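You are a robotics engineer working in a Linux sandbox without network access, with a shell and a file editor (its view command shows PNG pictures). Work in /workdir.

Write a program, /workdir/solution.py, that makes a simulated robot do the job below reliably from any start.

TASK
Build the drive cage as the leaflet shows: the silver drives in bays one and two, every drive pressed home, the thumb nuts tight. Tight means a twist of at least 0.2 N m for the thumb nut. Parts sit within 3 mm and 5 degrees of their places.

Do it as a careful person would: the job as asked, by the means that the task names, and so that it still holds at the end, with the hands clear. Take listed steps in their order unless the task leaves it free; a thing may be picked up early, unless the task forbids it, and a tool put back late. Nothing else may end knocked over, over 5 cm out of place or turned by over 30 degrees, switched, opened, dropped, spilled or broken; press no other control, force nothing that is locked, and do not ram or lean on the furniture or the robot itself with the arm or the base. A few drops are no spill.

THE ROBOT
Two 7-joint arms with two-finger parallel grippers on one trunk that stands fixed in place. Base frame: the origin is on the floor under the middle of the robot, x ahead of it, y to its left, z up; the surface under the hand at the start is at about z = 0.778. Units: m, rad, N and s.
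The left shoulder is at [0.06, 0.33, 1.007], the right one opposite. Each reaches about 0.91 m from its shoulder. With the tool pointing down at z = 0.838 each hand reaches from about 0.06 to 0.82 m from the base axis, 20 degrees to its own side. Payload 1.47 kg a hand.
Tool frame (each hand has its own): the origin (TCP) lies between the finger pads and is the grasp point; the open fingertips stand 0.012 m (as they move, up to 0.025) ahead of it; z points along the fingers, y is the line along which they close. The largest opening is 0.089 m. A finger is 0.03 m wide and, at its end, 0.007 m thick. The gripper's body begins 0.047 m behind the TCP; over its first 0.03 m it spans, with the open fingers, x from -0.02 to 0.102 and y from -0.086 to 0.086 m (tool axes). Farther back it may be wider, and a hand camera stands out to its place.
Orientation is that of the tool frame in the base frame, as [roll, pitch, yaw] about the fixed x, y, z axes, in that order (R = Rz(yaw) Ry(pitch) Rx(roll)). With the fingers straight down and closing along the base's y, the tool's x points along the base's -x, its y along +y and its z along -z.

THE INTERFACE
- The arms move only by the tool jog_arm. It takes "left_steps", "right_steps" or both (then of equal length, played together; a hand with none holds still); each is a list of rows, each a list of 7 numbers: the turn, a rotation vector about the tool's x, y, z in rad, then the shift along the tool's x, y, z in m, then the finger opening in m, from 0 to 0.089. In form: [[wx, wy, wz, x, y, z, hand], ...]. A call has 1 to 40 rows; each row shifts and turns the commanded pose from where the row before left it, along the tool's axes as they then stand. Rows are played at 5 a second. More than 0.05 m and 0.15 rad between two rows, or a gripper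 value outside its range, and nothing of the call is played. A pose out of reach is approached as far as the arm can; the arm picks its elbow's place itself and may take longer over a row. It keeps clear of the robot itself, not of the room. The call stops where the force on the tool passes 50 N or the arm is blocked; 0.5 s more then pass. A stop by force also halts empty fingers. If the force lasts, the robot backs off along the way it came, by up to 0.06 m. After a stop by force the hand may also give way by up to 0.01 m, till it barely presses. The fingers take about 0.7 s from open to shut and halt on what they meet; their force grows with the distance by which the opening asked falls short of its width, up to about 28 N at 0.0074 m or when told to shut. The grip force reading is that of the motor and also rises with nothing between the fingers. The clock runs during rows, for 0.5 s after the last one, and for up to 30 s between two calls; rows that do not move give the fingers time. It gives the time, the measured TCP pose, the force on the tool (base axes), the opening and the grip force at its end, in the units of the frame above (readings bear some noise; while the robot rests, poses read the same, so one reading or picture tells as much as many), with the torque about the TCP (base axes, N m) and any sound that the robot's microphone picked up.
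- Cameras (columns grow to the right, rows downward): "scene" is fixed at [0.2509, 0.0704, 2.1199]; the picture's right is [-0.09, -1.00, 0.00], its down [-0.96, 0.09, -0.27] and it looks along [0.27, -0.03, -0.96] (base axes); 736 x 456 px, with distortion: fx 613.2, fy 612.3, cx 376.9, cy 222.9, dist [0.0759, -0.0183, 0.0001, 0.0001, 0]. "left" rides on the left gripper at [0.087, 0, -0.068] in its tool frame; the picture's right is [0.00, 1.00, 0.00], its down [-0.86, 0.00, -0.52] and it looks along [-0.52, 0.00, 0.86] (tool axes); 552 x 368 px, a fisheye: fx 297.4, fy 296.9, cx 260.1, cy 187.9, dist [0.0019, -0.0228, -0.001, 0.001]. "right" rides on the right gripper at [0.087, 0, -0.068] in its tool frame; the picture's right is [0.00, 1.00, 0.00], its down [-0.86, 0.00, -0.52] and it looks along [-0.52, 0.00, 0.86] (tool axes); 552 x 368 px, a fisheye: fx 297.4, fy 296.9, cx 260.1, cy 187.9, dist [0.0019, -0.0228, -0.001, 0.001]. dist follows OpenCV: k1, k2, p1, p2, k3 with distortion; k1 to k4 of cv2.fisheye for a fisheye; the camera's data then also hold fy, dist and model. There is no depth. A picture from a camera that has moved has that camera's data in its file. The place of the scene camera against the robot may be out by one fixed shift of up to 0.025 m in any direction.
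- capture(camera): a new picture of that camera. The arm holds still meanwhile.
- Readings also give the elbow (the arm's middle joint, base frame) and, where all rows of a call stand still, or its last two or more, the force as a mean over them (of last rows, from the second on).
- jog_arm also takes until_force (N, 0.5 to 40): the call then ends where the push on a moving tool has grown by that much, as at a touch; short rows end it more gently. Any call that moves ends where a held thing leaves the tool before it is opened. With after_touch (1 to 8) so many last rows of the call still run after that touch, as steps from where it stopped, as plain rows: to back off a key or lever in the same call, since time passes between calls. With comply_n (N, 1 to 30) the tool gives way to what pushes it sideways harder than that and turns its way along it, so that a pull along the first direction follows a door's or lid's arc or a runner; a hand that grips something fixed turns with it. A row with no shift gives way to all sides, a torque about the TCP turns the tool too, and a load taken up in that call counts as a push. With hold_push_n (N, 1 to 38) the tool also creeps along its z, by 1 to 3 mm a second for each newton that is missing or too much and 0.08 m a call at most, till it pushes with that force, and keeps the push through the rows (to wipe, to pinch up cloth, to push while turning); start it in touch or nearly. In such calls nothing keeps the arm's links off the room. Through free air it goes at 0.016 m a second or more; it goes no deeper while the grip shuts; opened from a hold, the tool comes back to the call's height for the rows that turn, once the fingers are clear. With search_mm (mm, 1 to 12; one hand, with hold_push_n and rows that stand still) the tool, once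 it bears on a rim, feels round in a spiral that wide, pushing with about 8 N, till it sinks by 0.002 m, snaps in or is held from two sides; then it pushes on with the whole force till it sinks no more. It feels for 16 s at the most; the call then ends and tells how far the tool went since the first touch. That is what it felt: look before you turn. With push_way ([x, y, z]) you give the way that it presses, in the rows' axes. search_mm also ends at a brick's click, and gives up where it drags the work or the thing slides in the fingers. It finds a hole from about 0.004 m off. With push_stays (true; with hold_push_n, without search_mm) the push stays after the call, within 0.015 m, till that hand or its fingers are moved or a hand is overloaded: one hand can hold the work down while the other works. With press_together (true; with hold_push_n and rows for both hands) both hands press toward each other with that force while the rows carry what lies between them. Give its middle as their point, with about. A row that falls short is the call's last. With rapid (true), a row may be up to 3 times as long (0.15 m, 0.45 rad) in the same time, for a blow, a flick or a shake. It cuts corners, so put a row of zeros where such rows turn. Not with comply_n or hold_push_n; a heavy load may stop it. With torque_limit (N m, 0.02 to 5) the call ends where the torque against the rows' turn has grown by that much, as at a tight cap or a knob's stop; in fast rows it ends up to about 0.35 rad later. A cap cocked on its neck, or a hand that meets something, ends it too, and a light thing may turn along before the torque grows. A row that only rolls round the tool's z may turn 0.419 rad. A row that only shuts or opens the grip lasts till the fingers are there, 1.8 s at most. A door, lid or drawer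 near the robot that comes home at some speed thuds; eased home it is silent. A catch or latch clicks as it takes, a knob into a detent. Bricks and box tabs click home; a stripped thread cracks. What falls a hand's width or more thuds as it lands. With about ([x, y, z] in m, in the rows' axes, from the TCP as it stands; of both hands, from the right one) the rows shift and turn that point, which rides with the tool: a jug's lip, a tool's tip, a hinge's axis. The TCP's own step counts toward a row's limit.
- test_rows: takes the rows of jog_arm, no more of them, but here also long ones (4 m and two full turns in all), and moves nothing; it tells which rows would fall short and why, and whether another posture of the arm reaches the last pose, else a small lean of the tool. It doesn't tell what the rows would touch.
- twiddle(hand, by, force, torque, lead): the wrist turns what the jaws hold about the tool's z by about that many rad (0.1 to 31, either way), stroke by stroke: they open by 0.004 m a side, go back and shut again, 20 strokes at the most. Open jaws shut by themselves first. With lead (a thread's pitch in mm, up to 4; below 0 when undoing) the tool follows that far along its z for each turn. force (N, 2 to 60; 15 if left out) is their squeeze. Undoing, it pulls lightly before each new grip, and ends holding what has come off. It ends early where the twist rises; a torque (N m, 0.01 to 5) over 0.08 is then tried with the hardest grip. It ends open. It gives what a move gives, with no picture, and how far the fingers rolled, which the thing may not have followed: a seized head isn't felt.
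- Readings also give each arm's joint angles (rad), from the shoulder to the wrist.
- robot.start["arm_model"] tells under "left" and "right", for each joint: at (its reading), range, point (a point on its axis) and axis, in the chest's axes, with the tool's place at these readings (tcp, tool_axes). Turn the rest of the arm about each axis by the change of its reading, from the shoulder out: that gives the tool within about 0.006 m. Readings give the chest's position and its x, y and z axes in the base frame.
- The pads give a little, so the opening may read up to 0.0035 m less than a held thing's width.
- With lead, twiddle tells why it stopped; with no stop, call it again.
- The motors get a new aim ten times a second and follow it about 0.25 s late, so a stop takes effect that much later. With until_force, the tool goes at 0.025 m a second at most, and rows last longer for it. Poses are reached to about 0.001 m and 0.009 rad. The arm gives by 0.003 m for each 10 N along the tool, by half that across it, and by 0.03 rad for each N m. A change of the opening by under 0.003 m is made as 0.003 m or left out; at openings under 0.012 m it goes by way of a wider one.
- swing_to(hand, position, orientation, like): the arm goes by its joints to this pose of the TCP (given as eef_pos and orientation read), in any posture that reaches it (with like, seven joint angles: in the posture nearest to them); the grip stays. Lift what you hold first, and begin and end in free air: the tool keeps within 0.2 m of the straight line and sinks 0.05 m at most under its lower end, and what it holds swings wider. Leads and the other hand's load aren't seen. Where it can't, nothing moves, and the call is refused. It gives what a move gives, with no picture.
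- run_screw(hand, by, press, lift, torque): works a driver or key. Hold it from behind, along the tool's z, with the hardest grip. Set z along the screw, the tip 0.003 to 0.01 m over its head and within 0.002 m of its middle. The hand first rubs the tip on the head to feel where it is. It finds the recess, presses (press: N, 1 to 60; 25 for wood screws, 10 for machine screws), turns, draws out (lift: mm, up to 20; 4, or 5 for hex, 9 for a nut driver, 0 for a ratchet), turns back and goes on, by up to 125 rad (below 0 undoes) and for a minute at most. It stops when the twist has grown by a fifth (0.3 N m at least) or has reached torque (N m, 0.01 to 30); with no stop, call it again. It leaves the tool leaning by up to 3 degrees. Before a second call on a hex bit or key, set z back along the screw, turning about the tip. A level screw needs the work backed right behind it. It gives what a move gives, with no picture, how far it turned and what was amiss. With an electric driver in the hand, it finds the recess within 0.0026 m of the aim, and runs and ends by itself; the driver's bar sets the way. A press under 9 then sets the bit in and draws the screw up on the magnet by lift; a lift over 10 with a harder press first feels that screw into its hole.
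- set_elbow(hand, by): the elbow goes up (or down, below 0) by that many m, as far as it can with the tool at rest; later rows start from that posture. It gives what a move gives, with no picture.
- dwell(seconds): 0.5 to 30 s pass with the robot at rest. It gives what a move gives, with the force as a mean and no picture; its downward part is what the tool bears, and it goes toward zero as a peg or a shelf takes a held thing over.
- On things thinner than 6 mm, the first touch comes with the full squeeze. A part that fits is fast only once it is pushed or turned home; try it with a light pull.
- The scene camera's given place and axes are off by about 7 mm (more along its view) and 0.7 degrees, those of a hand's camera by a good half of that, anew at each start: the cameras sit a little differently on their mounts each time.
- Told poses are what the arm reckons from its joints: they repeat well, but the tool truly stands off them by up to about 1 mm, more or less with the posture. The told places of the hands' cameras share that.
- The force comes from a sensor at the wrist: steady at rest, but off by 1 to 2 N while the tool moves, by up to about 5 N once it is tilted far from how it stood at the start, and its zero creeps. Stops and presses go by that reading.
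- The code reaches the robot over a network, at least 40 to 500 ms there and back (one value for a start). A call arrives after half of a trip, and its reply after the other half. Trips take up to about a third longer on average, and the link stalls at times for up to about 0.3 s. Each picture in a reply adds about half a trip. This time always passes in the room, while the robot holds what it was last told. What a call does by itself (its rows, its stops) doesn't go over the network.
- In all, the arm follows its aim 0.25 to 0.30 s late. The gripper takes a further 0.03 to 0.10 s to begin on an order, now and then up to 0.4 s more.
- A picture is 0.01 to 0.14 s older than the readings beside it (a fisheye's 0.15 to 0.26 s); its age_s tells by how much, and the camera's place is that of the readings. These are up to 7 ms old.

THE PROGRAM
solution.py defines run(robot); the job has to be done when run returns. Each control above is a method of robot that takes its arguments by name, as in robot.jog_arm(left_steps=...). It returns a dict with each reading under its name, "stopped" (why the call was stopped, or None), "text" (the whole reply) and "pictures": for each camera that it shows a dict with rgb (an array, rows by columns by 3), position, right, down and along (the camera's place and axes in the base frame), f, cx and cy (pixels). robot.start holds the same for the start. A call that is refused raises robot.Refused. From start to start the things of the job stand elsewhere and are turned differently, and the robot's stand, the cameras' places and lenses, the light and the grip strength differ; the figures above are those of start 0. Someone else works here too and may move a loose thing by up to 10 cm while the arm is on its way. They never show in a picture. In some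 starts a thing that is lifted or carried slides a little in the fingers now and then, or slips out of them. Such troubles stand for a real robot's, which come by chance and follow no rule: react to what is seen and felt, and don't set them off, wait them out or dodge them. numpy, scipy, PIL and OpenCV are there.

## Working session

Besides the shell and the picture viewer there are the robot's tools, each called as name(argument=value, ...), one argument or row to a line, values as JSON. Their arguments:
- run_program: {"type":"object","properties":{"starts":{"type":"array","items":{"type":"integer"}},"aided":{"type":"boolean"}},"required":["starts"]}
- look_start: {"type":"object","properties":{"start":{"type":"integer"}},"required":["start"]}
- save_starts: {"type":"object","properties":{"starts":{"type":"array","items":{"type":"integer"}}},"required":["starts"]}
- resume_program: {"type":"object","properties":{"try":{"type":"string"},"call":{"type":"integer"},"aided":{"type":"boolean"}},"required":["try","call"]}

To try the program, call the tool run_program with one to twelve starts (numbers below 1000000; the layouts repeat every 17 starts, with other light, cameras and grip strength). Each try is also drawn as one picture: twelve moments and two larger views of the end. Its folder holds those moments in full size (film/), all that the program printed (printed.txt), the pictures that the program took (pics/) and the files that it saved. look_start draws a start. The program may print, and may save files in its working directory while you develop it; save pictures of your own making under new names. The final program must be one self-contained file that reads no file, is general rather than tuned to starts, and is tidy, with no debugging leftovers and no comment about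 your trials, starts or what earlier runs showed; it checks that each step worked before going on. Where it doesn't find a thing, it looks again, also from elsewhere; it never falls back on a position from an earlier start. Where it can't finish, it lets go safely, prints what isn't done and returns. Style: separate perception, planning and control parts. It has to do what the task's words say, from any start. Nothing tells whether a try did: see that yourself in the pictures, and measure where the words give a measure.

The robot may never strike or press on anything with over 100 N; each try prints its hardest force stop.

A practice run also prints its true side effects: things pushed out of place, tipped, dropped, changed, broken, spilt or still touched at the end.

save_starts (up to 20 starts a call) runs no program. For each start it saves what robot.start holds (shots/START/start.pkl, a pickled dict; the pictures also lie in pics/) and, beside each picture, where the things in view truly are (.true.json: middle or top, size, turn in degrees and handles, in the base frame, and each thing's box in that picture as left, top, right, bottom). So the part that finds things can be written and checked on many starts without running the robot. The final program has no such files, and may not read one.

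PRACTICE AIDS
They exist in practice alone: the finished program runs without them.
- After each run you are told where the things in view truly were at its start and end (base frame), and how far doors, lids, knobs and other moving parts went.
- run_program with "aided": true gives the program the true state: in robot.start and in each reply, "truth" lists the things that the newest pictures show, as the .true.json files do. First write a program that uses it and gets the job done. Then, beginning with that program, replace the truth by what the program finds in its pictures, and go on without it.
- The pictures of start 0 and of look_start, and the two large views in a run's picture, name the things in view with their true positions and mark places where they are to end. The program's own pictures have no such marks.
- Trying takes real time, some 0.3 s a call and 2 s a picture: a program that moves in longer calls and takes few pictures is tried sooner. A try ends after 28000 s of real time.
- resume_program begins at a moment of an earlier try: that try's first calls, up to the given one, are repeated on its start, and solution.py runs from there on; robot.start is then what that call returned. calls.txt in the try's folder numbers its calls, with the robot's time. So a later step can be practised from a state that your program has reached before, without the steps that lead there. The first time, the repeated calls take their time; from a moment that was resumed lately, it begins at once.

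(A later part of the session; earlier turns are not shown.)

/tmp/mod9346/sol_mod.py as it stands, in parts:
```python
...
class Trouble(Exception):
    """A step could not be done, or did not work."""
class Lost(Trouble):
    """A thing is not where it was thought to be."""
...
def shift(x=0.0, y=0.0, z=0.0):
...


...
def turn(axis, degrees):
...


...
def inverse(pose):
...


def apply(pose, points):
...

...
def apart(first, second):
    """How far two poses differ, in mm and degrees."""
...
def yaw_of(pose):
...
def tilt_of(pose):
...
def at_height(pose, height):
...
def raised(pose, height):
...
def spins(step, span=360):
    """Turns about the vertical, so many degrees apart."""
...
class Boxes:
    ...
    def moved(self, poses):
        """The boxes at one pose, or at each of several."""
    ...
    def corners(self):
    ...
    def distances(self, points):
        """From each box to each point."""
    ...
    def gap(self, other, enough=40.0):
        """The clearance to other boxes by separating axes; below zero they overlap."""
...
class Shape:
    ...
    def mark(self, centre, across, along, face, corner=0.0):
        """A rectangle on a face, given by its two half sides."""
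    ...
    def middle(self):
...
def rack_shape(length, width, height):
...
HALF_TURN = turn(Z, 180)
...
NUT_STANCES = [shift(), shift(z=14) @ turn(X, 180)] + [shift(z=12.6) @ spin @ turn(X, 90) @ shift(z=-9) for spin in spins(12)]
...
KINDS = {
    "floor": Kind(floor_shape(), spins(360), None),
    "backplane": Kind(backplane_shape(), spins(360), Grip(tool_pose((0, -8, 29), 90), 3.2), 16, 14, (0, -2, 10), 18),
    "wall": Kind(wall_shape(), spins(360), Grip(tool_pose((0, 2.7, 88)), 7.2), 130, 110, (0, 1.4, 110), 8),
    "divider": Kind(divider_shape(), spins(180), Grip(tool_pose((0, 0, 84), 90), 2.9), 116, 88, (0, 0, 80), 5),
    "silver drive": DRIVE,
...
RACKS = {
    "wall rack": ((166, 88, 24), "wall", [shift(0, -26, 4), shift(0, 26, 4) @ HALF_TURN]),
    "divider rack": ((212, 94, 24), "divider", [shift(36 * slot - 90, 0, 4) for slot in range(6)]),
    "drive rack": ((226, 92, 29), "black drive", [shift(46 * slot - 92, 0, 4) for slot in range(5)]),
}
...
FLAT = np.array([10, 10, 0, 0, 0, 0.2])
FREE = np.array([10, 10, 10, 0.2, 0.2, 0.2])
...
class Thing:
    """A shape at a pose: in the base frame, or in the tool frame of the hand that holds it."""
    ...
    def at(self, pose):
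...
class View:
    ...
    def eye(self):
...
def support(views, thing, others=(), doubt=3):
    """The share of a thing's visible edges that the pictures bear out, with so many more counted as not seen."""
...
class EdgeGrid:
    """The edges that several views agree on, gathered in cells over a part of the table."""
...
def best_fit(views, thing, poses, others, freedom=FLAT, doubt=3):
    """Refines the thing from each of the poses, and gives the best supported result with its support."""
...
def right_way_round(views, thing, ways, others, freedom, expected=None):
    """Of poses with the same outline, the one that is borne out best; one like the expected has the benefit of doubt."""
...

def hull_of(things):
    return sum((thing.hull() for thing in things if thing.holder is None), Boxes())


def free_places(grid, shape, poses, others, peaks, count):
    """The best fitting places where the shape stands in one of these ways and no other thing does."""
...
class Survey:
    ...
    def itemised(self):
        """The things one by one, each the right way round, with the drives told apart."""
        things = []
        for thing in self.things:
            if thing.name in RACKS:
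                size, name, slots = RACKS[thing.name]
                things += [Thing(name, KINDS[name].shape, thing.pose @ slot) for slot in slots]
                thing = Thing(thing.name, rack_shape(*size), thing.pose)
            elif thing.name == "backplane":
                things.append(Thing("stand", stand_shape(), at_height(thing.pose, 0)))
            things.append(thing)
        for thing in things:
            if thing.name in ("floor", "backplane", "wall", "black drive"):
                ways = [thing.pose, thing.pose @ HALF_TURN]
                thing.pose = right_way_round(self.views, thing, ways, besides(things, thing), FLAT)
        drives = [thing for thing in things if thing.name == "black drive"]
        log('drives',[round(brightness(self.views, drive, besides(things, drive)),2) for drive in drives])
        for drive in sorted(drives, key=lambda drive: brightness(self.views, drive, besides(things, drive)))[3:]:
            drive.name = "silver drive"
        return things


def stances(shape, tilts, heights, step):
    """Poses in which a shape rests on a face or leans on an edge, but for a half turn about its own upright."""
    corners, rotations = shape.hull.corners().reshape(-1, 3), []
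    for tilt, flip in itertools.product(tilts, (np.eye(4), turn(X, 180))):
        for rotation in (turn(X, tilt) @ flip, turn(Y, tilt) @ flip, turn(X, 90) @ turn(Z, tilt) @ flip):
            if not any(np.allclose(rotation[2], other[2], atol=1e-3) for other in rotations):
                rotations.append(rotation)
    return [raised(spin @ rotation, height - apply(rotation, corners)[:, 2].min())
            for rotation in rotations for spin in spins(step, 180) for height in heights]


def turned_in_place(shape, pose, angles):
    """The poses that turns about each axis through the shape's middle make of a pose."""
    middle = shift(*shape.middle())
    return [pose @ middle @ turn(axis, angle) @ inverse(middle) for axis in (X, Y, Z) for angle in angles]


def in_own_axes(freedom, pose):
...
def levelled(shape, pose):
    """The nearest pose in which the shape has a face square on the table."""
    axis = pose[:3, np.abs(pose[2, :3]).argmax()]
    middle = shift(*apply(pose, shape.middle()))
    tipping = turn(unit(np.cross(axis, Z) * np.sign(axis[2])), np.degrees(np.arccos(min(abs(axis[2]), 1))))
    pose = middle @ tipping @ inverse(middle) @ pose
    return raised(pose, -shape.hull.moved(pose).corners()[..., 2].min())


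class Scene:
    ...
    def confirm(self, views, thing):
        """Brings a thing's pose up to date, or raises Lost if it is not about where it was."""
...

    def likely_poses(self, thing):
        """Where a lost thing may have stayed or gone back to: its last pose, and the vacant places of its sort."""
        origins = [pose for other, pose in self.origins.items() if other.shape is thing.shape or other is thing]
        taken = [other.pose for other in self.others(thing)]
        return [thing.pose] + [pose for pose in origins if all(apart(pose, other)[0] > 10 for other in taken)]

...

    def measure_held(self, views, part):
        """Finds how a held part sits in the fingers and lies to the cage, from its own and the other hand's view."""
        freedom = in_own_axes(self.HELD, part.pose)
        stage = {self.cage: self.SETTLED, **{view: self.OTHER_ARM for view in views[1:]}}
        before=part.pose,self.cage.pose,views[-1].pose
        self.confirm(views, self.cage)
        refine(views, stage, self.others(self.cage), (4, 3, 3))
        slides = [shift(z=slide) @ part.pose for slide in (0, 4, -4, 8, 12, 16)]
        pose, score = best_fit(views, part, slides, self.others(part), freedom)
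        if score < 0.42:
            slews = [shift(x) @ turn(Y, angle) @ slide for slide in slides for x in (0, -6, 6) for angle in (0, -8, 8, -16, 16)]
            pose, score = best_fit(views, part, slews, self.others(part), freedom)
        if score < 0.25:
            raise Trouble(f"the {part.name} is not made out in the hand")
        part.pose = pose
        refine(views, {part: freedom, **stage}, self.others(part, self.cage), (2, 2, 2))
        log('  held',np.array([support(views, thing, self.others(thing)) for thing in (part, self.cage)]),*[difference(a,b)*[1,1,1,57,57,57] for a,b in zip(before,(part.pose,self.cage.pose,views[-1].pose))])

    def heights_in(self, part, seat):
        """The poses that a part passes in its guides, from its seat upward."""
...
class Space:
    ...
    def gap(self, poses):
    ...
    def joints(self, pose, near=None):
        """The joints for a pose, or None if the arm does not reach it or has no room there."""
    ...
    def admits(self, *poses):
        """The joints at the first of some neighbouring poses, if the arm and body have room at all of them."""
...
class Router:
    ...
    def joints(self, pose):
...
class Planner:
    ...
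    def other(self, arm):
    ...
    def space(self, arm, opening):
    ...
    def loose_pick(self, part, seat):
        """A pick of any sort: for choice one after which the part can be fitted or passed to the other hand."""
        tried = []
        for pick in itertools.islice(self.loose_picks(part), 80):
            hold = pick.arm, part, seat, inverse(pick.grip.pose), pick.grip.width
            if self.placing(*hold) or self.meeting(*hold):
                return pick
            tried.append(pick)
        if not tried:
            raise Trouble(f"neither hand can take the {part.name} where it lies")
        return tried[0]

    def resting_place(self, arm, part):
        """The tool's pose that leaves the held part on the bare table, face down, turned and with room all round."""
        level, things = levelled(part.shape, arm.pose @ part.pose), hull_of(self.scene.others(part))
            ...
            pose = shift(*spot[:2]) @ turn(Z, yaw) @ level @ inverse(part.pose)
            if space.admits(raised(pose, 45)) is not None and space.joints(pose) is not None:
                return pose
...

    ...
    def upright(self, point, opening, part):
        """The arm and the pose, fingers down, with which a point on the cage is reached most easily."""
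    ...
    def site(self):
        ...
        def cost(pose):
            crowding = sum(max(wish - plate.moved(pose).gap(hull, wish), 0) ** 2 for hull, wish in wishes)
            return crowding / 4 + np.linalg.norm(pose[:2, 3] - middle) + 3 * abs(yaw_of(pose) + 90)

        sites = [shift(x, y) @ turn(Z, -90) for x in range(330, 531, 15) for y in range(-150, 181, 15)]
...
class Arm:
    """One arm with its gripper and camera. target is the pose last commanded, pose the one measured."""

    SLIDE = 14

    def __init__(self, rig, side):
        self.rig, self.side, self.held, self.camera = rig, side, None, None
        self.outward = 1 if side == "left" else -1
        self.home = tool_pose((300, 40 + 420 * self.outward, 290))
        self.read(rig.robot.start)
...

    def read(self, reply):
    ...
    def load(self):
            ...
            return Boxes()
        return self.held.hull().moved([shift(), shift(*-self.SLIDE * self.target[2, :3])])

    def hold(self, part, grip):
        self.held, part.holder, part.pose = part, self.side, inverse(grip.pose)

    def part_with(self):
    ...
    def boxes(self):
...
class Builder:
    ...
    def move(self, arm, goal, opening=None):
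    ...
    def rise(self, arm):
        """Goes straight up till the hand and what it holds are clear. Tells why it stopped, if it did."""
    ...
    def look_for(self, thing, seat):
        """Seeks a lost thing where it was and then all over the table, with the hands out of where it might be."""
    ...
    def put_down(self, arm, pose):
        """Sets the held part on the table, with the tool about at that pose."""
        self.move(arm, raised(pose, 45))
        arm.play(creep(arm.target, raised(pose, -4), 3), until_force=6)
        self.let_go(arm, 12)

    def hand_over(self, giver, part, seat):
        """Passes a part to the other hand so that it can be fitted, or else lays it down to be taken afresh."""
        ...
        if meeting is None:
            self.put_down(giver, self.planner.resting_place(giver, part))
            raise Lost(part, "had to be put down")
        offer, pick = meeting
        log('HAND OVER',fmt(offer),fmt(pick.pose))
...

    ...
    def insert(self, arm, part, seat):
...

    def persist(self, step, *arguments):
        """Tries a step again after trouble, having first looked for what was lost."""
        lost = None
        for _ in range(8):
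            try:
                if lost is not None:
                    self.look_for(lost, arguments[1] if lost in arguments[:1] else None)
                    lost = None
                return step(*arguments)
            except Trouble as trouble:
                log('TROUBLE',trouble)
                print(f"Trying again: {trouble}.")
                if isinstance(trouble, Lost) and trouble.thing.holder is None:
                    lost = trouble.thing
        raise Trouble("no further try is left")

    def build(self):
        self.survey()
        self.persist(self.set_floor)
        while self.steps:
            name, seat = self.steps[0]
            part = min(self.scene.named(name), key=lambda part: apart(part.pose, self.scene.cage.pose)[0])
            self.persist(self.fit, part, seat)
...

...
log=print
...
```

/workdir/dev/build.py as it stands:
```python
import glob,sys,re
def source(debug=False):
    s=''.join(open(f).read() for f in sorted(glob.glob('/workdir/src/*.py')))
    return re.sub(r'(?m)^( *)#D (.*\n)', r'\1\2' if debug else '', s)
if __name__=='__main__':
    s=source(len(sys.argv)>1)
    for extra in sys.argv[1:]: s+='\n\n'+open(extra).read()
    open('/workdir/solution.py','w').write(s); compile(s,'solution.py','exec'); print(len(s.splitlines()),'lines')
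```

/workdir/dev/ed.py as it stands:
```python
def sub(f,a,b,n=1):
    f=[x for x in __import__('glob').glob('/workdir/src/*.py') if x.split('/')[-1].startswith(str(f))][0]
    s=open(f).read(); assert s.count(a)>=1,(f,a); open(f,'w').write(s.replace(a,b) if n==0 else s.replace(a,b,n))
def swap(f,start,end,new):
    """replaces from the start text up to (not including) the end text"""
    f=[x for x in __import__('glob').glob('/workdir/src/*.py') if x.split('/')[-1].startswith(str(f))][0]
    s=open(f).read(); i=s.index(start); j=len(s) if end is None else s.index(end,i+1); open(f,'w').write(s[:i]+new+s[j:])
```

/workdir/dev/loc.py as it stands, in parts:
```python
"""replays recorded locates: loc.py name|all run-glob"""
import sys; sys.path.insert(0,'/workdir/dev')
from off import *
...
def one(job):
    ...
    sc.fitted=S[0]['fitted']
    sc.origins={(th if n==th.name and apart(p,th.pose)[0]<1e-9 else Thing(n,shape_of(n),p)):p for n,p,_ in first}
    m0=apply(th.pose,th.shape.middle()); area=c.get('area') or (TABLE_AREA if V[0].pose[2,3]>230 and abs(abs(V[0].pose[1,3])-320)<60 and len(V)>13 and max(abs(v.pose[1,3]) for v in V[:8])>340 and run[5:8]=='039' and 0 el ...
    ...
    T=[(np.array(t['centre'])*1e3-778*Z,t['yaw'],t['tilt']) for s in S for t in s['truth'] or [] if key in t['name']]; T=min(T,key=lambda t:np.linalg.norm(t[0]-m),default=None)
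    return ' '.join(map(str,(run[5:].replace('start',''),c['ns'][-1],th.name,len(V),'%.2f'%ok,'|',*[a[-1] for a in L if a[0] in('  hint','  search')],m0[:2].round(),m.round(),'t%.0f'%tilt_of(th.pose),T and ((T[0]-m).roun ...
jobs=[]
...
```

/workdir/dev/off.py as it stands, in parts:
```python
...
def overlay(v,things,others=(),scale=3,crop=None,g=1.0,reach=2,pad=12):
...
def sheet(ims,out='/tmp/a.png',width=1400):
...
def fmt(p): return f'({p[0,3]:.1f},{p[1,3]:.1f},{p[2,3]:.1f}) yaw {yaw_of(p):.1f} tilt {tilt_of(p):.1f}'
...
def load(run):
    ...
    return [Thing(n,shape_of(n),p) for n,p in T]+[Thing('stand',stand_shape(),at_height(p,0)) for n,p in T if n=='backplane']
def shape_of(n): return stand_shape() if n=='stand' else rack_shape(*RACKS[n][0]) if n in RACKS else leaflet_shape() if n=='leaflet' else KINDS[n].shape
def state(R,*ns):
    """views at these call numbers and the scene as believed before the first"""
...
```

View /tmp/a.png

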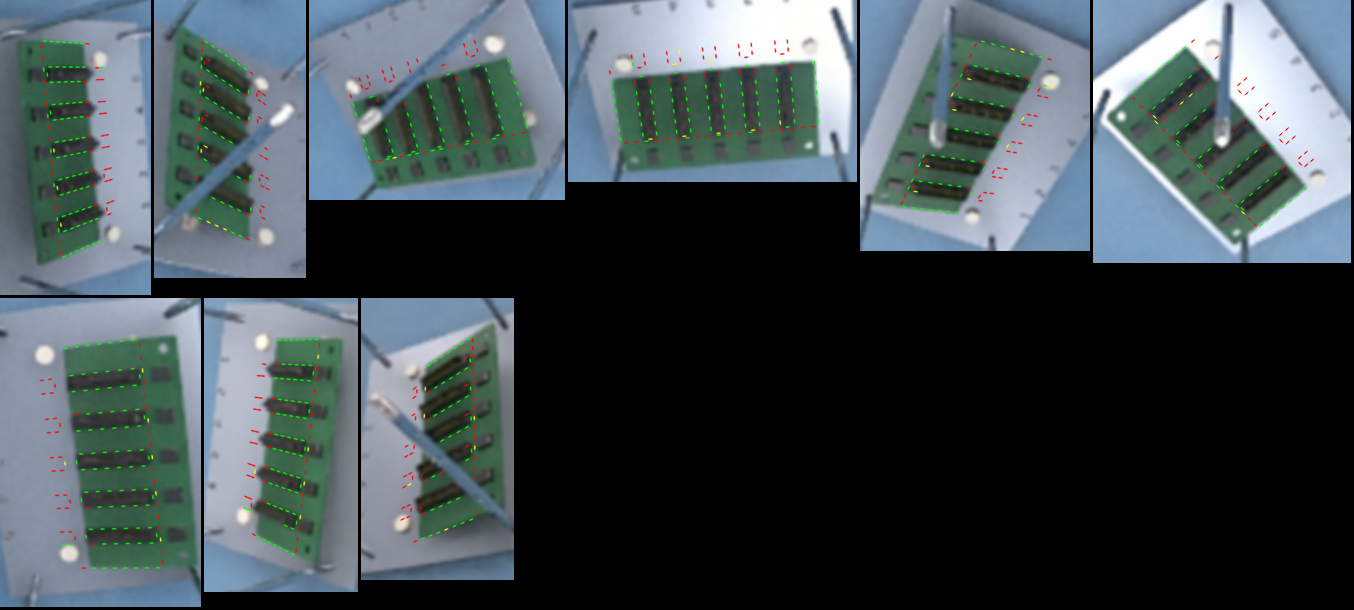

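```bash
cd /workdir; cp -r src /tmp/src_v5; cat > /tmp/e.py <<'E'
import sys; sys.path.insert(0,'/workdir/dev')
from ed import *
sub(30,'''def hull_of(things):''','''def empty_rack(name):
    size, part, slots = RACKS[name]
    shape, foot = rack_shape(*size), KINDS[part].shape.hull.corners().max((0, 1)) + 0.7
    for slot in slots:
        shape.mark(at_height(slot, size[2])[:3, 3], foot[0] * X, foot[1] * Y, Z)
    return shape


def hull_of(things):''')
sub(30,'''                size, name, slots = RACKS[thing.name]
''','''                _, name, slots = RACKS[thing.name]
''')
sub(30,'''thing = Thing(thing.name, rack_shape(*size), thing.pose)''','''thing = Thing(thing.name, empty_rack(thing.name), thing.pose)''')
swap(30,'def stances(','def turned_in_place','''def grounded(shape, pose, height=0.0):
    """The pose moved up or down till the shape's lowest corner is at that height."""
    return raised(pose, height - shape.hull.moved(pose).corners()[..., 2].min())


def stances(shape, tilts, heights, step):
    """Poses in which a shape rests on a face or leans on an edge, but for a half turn about its own upright."""
    rotations = []
    for tilt, flip in itertools.product(tilts, (np.eye(4), turn(X, 180))):
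        for rotation in (turn(X, tilt) @ flip, turn(Y, tilt) @ flip, turn(X, 90) @ turn(Z, tilt) @ flip):
            if not any(np.allclose(rotation[2], other[2], atol=1e-3) for other in rotations):
                rotations.append(rotation)
    poses = [grounded(shape, rotation, height) for rotation in rotations for height in heights]
    return [spin @ pose for pose in poses for spin in spins(step, 180)]


''')
sub(30,'''    pose = middle @ tipping @ inverse(middle) @ pose
    return raised(pose, -shape.hull.moved(pose).corners()[..., 2].min())

''','''    return grounded(shape, middle @ tipping @ inverse(middle) @ pose)


class Search:
    """Looks for a lost thing among the others in an area, however it stands, lies or leans.

    A find is a pose with its support.
    """

    SURE = 0.5

    def __init__(self, views, thing, others, area):
        self.views, self.thing, self.others, self.area = views, thing, others, area
        self.shape, self.taken = thing.shape, hull_of(others)

    def fit(self, poses, freedom=FREE):
        """The best find near any of the poses. One that would hang in the air has no support."""
        doubt = len(self.views) * len(self.shape.samples) / 30
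        pose, score = best_fit(self.views, self.thing, poses, self.others, freedom, doubt)
        hull = self.shape.hull.moved(pose)
        return pose, score if min(hull.corners()[..., 2].min(), hull.gap(self.taken)) < 6 else 0.0

    def polished(self, poses):
        """The same, bettered by small turns, half turns, and steps of about one bay, for as long as they help."""
        pose, score = self.fit(poses)
        while score > 0.12:
            steps = [pose @ spin @ shift(*19 * way[:3, 0]) for spin in spins(180) for way in spins(90)]
            better, better_score = self.fit(turned_in_place(self.shape, pose, (-12, -5, 5, 12, 180)) + steps)
            if better_score < score + 0.005:
                break
            pose, score = better, better_score
        return pose, score

    def ways_to_lie(self):
        """Sets of poses to try everywhere, the plainest first."""
        near = self.taken.distances(np.r_[self.thing.pose[:2, 3], 60])[:, 0] < 120
        tops = self.taken.corners()[near, :, 2].max(1)
        tops = np.unique((tops[tops < 125] / 4).round()) * 4
        if self.thing.name == "nut":
            return [NUT_STANCES, [raised(pose, top) for pose in NUT_STANCES for top in tops]]
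        sets = [stances(self.shape, (0, 90), [0], 5), stances(self.shape, np.arange(0, 180, 7.5), [0], 7.5),
                stances(self.shape, (0, 90), range(4, 130, 4), 7.5), stances(self.shape, range(0, 180, 10), tops, 10)]
        if self.thing.name == "floor":
            return [[pose for pose in poses if tilt_of(pose) < 25] for poses in sets[:2]]
        return sets

    def best(self, hints):
        """The best find: at the hinted poses, which may lie in a slot, or else anywhere outside the other things."""
        small = self.thing.name == "nut"
        grid = EdgeGrid(self.views, *self.area, 2.5 if small else 4.0, known=self.others)
        best = self.polished(hints)
        #D log('  hint',self.thing.name,fmt(best[0]),'%.2f'%best[1])
        for poses in self.ways_to_lie():
            if best[1] > self.SURE:
                break
            pose, score = self.polished(free_places(grid, self.shape, poses, self.others, 2, 25 if small else 10))
            #D log('  search',len(poses),fmt(pose),'gap %.0f'%self.shape.boxes.moved(pose).gap(self.taken),'%.2f'%score)
            if score > best[1] and self.shape.boxes.moved(pose).gap(self.taken) > -7:
                best = pose, score
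        return best

    def settled(self, pose):
        """The pose made level on the table, if the pictures allow that."""
        level = levelled(self.shape, pose)
        level, level_score = self.fit([level], in_own_axes(FLAT, level))
        stands_free = self.shape.hull.moved(level).gap(self.taken) > 2 and apart(level, pose)[0] < 4
        return level if level_score > self.fit([pose])[1] - (0.1 if stands_free else 0.03) else pose

''')
swap(30,'    def likely_poses(','    def measure_held','''    def likely_poses(self, thing, seat):
        """Where a lost thing may have stayed or fallen into: its last pose, a vacant slot of its sort, its guides."""
        poses, taken = [thing.pose], [other.pose for other in self.others(thing)]
        for owner, origin in self.origins.items():
            if (owner is thing or owner.shape is thing.shape) and all(apart(origin, pose)[0] > 10 for pose in taken):
                angles = (-22, -14, -6, 6, 14, 22) if apart(origin, thing.pose)[0] < 150 else ()
                leaning = [origin @ turn(axis, angle) for axis in (X, Y) for angle in angles]
                poses += [grounded(thing.shape, pose, origin[2, 3]) for pose in (origin, *leaning)]
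        return poses + ([] if seat is None else self.heights_in(thing, seat))

    def ways_round(self, thing, pose):
        """The poses that a find may stand for. A cage with parts in it is not taken to have turned far."""
        if thing is self.cage:
            ways = sorted([pose, pose @ HALF_TURN], key=lambda way: apart(way, thing.pose)[1])
            return ways[:1] if self.fitted else ways
        return [pose] if thing.name == "nut" else [pose, *turned_in_place(thing.shape, pose, [180])]

    def locate(self, views, thing, seat, area):
        """Moves a lost thing to where it fits best within an area, and tells how well it does."""
        if not views:
            return 0.0
        others = self.others(thing)
        if thing is not self.cage:
            with contextlib.suppress(Lost):
                self.confirm(views, self.cage)
        elif self.fitted:
            others = [other for other in others if hull_of([other]).gap(thing.hull()) > 0]
        search = Search(views, thing, others, area)
        pose, score = search.best(self.likely_poses(thing, seat))
        if score > 0.2:
            expected = None if thing is self.cage else thing.pose
            thing.pose = search.settled(right_way_round(views, thing, self.ways_round(thing, pose), others, FREE, expected))
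        return score

''')
sub(50,'''raise Trouble(f"neither hand can take the {part.name} where it lies")''','''raise Lost(part, "seems to lie where neither hand can take it")''')
sub(50,'''space.admits(raised(pose, 45)) is not None and space.joints(pose)''','''space.admits(raised(pose, arm.slide + 30)) is not None and space.joints(pose)''')
sub(50,'''            return crowding / 4 + np.linalg.norm(pose[:2, 3] - middle) + 3 * abs(yaw_of(pose) + 90)
''','''            return crowding / 4 + np.linalg.norm(pose[:2, 3] - middle) + 3 * abs(yaw_of(pose) + 90) + 200 * tilt_of(pose)
''')
sub(60,'''    """One arm with its gripper and camera. target is the pose last commanded, pose the one measured."""

    SLIDE = 14
''','''    """One arm with its gripper and camera.

    target is the pose last commanded, pose the one measured, and slide how much lower a held part may hang.
    """

    SLIDE, LONG_SLIDE = 14, 45
''')
sub(60,'''        self.outward = 1 if side == "left" else -1
''','''        self.outward, self.slide = 1 if side == "left" else -1, self.SLIDE
''')
sub(60,'shift(*-self.SLIDE * self.target[2, :3])','shift(*-self.slide * self.target[2, :3])')
sub(60,'''        self.held, part.holder, part.pose = part, self.side, inverse(grip.pose)
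''','''        self.held, self.slide = part, self.SLIDE
        part.holder, part.pose = self.side, inverse(grip.pose)
''')
sub(80,'''        self.move(arm, raised(pose, 45))
''','''        self.move(arm, raised(pose, arm.slide + 30))
''')
sub(80,'''    def hand_over(self, giver, part, seat):''','''    def lay_aside(self, arm):
        """Lays the held part on the bare table, to be looked for and taken afresh."""
        part = arm.held
        self.rise(arm)
        self.put_down(arm, self.planner.resting_place(arm, part))
        raise Lost(part, "had to be put down")

    def hand_over(self, giver, part, seat):''')
sub(80,'''            self.put_down(giver, self.planner.resting_place(giver, part))
            raise Lost(part, "had to be put down")
''','''            self.lay_aside(giver)
''')
swap(80,'    def persist(','    def build(','''    def persist(self, step, *arguments):
        """Tries a step again after trouble. What was lost is looked for first, and what fails twice in the hand is laid aside."""
        lost, setbacks = None, 0
        for _ in range(12):
            try:
                if lost is not None:
                    self.look_for(lost, arguments[1] if lost in arguments[:1] else None)
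                    lost = None
                for arm in self.arms:
                    if arm.held is not None and setbacks > 1:
                        arm.slide = arm.LONG_SLIDE
                        self.lay_aside(arm)
                return step(*arguments)
            except Trouble as trouble:
                #D log('TROUBLE',trouble)
                print(f"Trying again: {trouble}.")
                setbacks = setbacks + 1 if any(arm.held for arm in self.arms) else 0
                if isinstance(trouble, Lost) and trouble.thing.holder is None:
                    lost = trouble.thing
        raise Trouble("no further try is left")

''')
E
python3 /tmp/e.py; sed -i 's/rack_shape(\*RACKS\[n\]\[0\]) if n in RACKS/empty_rack(n) if n in RACKS/' dev/off.py
python3 - <<'E'
s=open('/workdir/dev/loc.py').read()
s=s.replace("""    sc.origins={(th if n==th.name and apart(p,th.pose)[0]<1e-9 else Thing(n,shape_of(n),p)):p for n,p,_ in first}""","""    sc.origins={(th if n==th.name and n=='floor' else Thing(n,shape_of(n),p)):p for n,p,_ in first}""")
s=s.replace("'t%.0f'%tilt_of(th.pose),T and ((T[0]-m).round(),T[2])","'y%.0f t%.0f'%(yaw_of(th.pose),tilt_of(th.pose)),T and ((T[0]-m).round(),T[1],T[2])")
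open('/workdir/dev/loc.py','w').write(s)
E
time timeout 570 python3 dev/loc.py other '040_start2' '040_start6' '040_start10' 2>&1 | tail -40
```

```text
040_10 139 backplane 14 0.67 | 0.67 [358.  31.] [374.  28.  19.] y-91 t17 (array([0., 0., 1.]), -90.0, 18) 7s
040_10 261 backplane 13 0.70 | 0.70 [360.  34.] [359.  35.  18.] y89 t8 (array([-0., -0.,  1.]), 89.0, 8) 5s
040_10 439 divider 13 0.70 | 0.15 0.70 [531.  83.] [552. 106.  14.] y-90 t109 (array([1., 0., 1.]), 90.0, 109) 13s
040_10 672 silver drive 11 0.59 | 0.31 0.59 [578. 198.] [431. 199.  50.] y-89 t180 (array([-1., -0.,  0.]), -89.0, 180) 7s
040_10 794 black drive 9 0.63 | 0.30 0.63 [599.  85.] [628. 116.  50.] y-89 t0 (array([-0.,  0.,  0.]), -89.0, 0) 6s
040_10 885 black drive 14 0.68 | 0.45 0.68 [378.  13.] [520.  11.  35.] y-91 t90 (array([0., 0., 0.]), -90.0, 90) 11s
040_2 108 floor 14 0.63 | 0.05 0.63 [388.  76.] [428.  50.  72.] y-71 t5 (array([-0., -0., -0.]), -71.0, 5) 7s
040_2 292 floor 14 0.66 | 0.66 [429.  45.] [428.  50.  72.] y-71 t5 (array([-0., -0., -0.]), -71.0, 5) 11s
040_2 463 floor 14 0.65 | 0.06 0.65 [388.  76.] [428.  51.  72.] y-71 t5 (array([-0., -1., -0.]), -71.0, 5) 12s
040_2 625 floor 13 0.64 | 0.64 [429.  46.] [428.  50.  72.] y-71 t5 (array([-0., -0., -0.]), -71.0, 5) 11s
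040_2 749 floor 14 0.62 | 0.05 0.62 [388.  76.] [428.  50.  72.] y-71 t5 (array([-0., -0., -0.]), -71.0, 5) 7s
040_2 950 floor 14 0.66 | 0.66 [429.  46.] [428.  51.  72.] y-71 t5 (array([-0., -1., -0.]), -71.0, 5) 12s
040_2 1090 floor 14 0.65 | 0.05 0.65 [388.  76.] [428.  51.  72.] y-71 t5 (array([ 0., -1., -0.]), -71.0, 5) 8s
040_2 1249 floor 14 0.63 | 0.63 [429.  46.] [428.  50.  72.] y-71 t5 (array([-0., -0., -0.]), -71.0, 5) 12s
040_2 1373 floor 14 0.63 | 0.06 0.63 [388.  76.] [428.  50.  72.] y-71 t5 (array([ 0., -0., -0.]), -71.0, 5) 7s
040_2 1551 floor 14 0.64 | 0.64 [429.  45.] [428.  50.  72.] y-71 t5 (array([-0., -0., -0.]), -71.0, 5) 11s
040_2 1674 floor 14 0.63 | 0.05 0.63 [388.  76.] [428.  50.  72.] y-71 t5 (array([ 0., -0., -0.]), -71.0, 5) 8s
040_2 1868 floor 14 0.64 | 0.64 [429.  46.] [428.  50.  72.] y-71 t5 (array([-0., -0., -0.]), -71.0, 5) 11s
040_2 1992 floor 13 0.63 | 0.06 0.63 [388.  76.] [428.  50.  72.] y-71 t5 (array([-0., -0., -0.]), -71.0, 5) 11s
040_2 2174 floor 14 0.65 | 0.65 [429.  45.] [428.  50.  72.] y-71 t5 (array([ 0., -0., -0.]), -71.0, 5) 12s
040_6 137 wall 12 0.47 | 0.13 0.47 0.45 0.45 0.45 [538. -53.] [537. -63.  55.] y-71 t0 (array([-0., -0.,  0.]), -71.0, 0) 62s
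040_6 492 black drive 11 0.37 | 0.37 0.17 0.38 0.00 0.45 [615. 295.] [428.  64.  70.] y-91 t13 (array([ -8., -18.,  -5.]), -91.0, 0) 36s
040_6 538 black drive 11 0.38 | 0.38 0.24 0.09 0.00 0.26 [489. 278.] [488. 277.  20.] y179 t93 (array([124.,  19.,  37.]), -90.0, 5) 24s
real	2m45.603s
user	5m15.664s
sys	0m2.673s
```

```bash
cd /workdir; cat > /tmp/t.py <<'E'
import sys; sys.path.insert(0,'/workdir/dev')
from off import *
R=load('runs/040_start6'); c=[c for c in R['locates'] if c['ns'][-1]==492][0]; V,sc,S=state(R,*c['ns'])
th=sc.things[c['index']]; first=[s for s in R['shots'] if s['things']][0]['things']
sc.origins={Thing(n,shape_of(n),p):p for n,p,_ in first}
se=Search(V,th,sc.others(th),None); res=[]
for p in sc.likely_poses(th,None):
    q,s=se.fit([p]); res.append((s,p,q))
for s,p,q in sorted(res,key=lambda r:-r[0])[:8]: print('%.2f'%s,fmt(p),'->',fmt(q),apply(q,th.shape.middle()))
q=[r for r in sorted(res,key=lambda r:-r[0]) if abs(r[2][1,3]-295)<10][0][2]
t=th.at(q)
sheet([overlay(v,[t],sc.others(th),scale=2,pad=20) for v in V[:9]])
E
python3 /tmp/t.py
```

```text
0.17 (614.9,248.9,6.8) yaw -90.0 tilt 22.0 -> (615.5,250.4,6.0) yaw -88.6 tilt 21.0 [614.92 268.29  52.66]
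0.11 (614.9,248.9,5.8) yaw -90.0 tilt 14.0 -> (615.4,246.1,6.7) yaw -90.4 tilt 16.1 [615.05 259.95  54.77]
0.10 (614.9,248.9,17.1) yaw -90.0 tilt 22.0 -> (612.6,248.8,16.8) yaw -90.6 tilt 23.0 [632.11 248.71  62.83]
0.09 (614.9,248.9,17.1) yaw -90.0 tilt 22.0 -> (614.0,247.9,16.8) yaw -90.3 tilt 21.3 [595.91 248.52  63.4 ]
0.09 (614.9,248.9,12.5) yaw -90.0 tilt 14.0 -> (614.2,248.8,12.5) yaw -91.1 tilt 13.8 [602.25 248.89  61.06]
0.09 (614.9,248.9,4.8) yaw -90.0 tilt 6.0 -> (615.3,250.3,4.2) yaw -90.5 tilt 6.8 [614.68 244.48  53.85]
0.09 (615.0,386.6,4.8) yaw -90.1 tilt 6.0 -> (615.9,388.0,6.1) yaw -90.3 tilt 7.0 [615.53 381.87  55.68]
0.09 (615.0,203.1,4.8) yaw -90.0 tilt 6.0 -> (617.1,206.1,4.1) yaw -88.3 tilt 7.8 [615.69 199.47  53.65]
```

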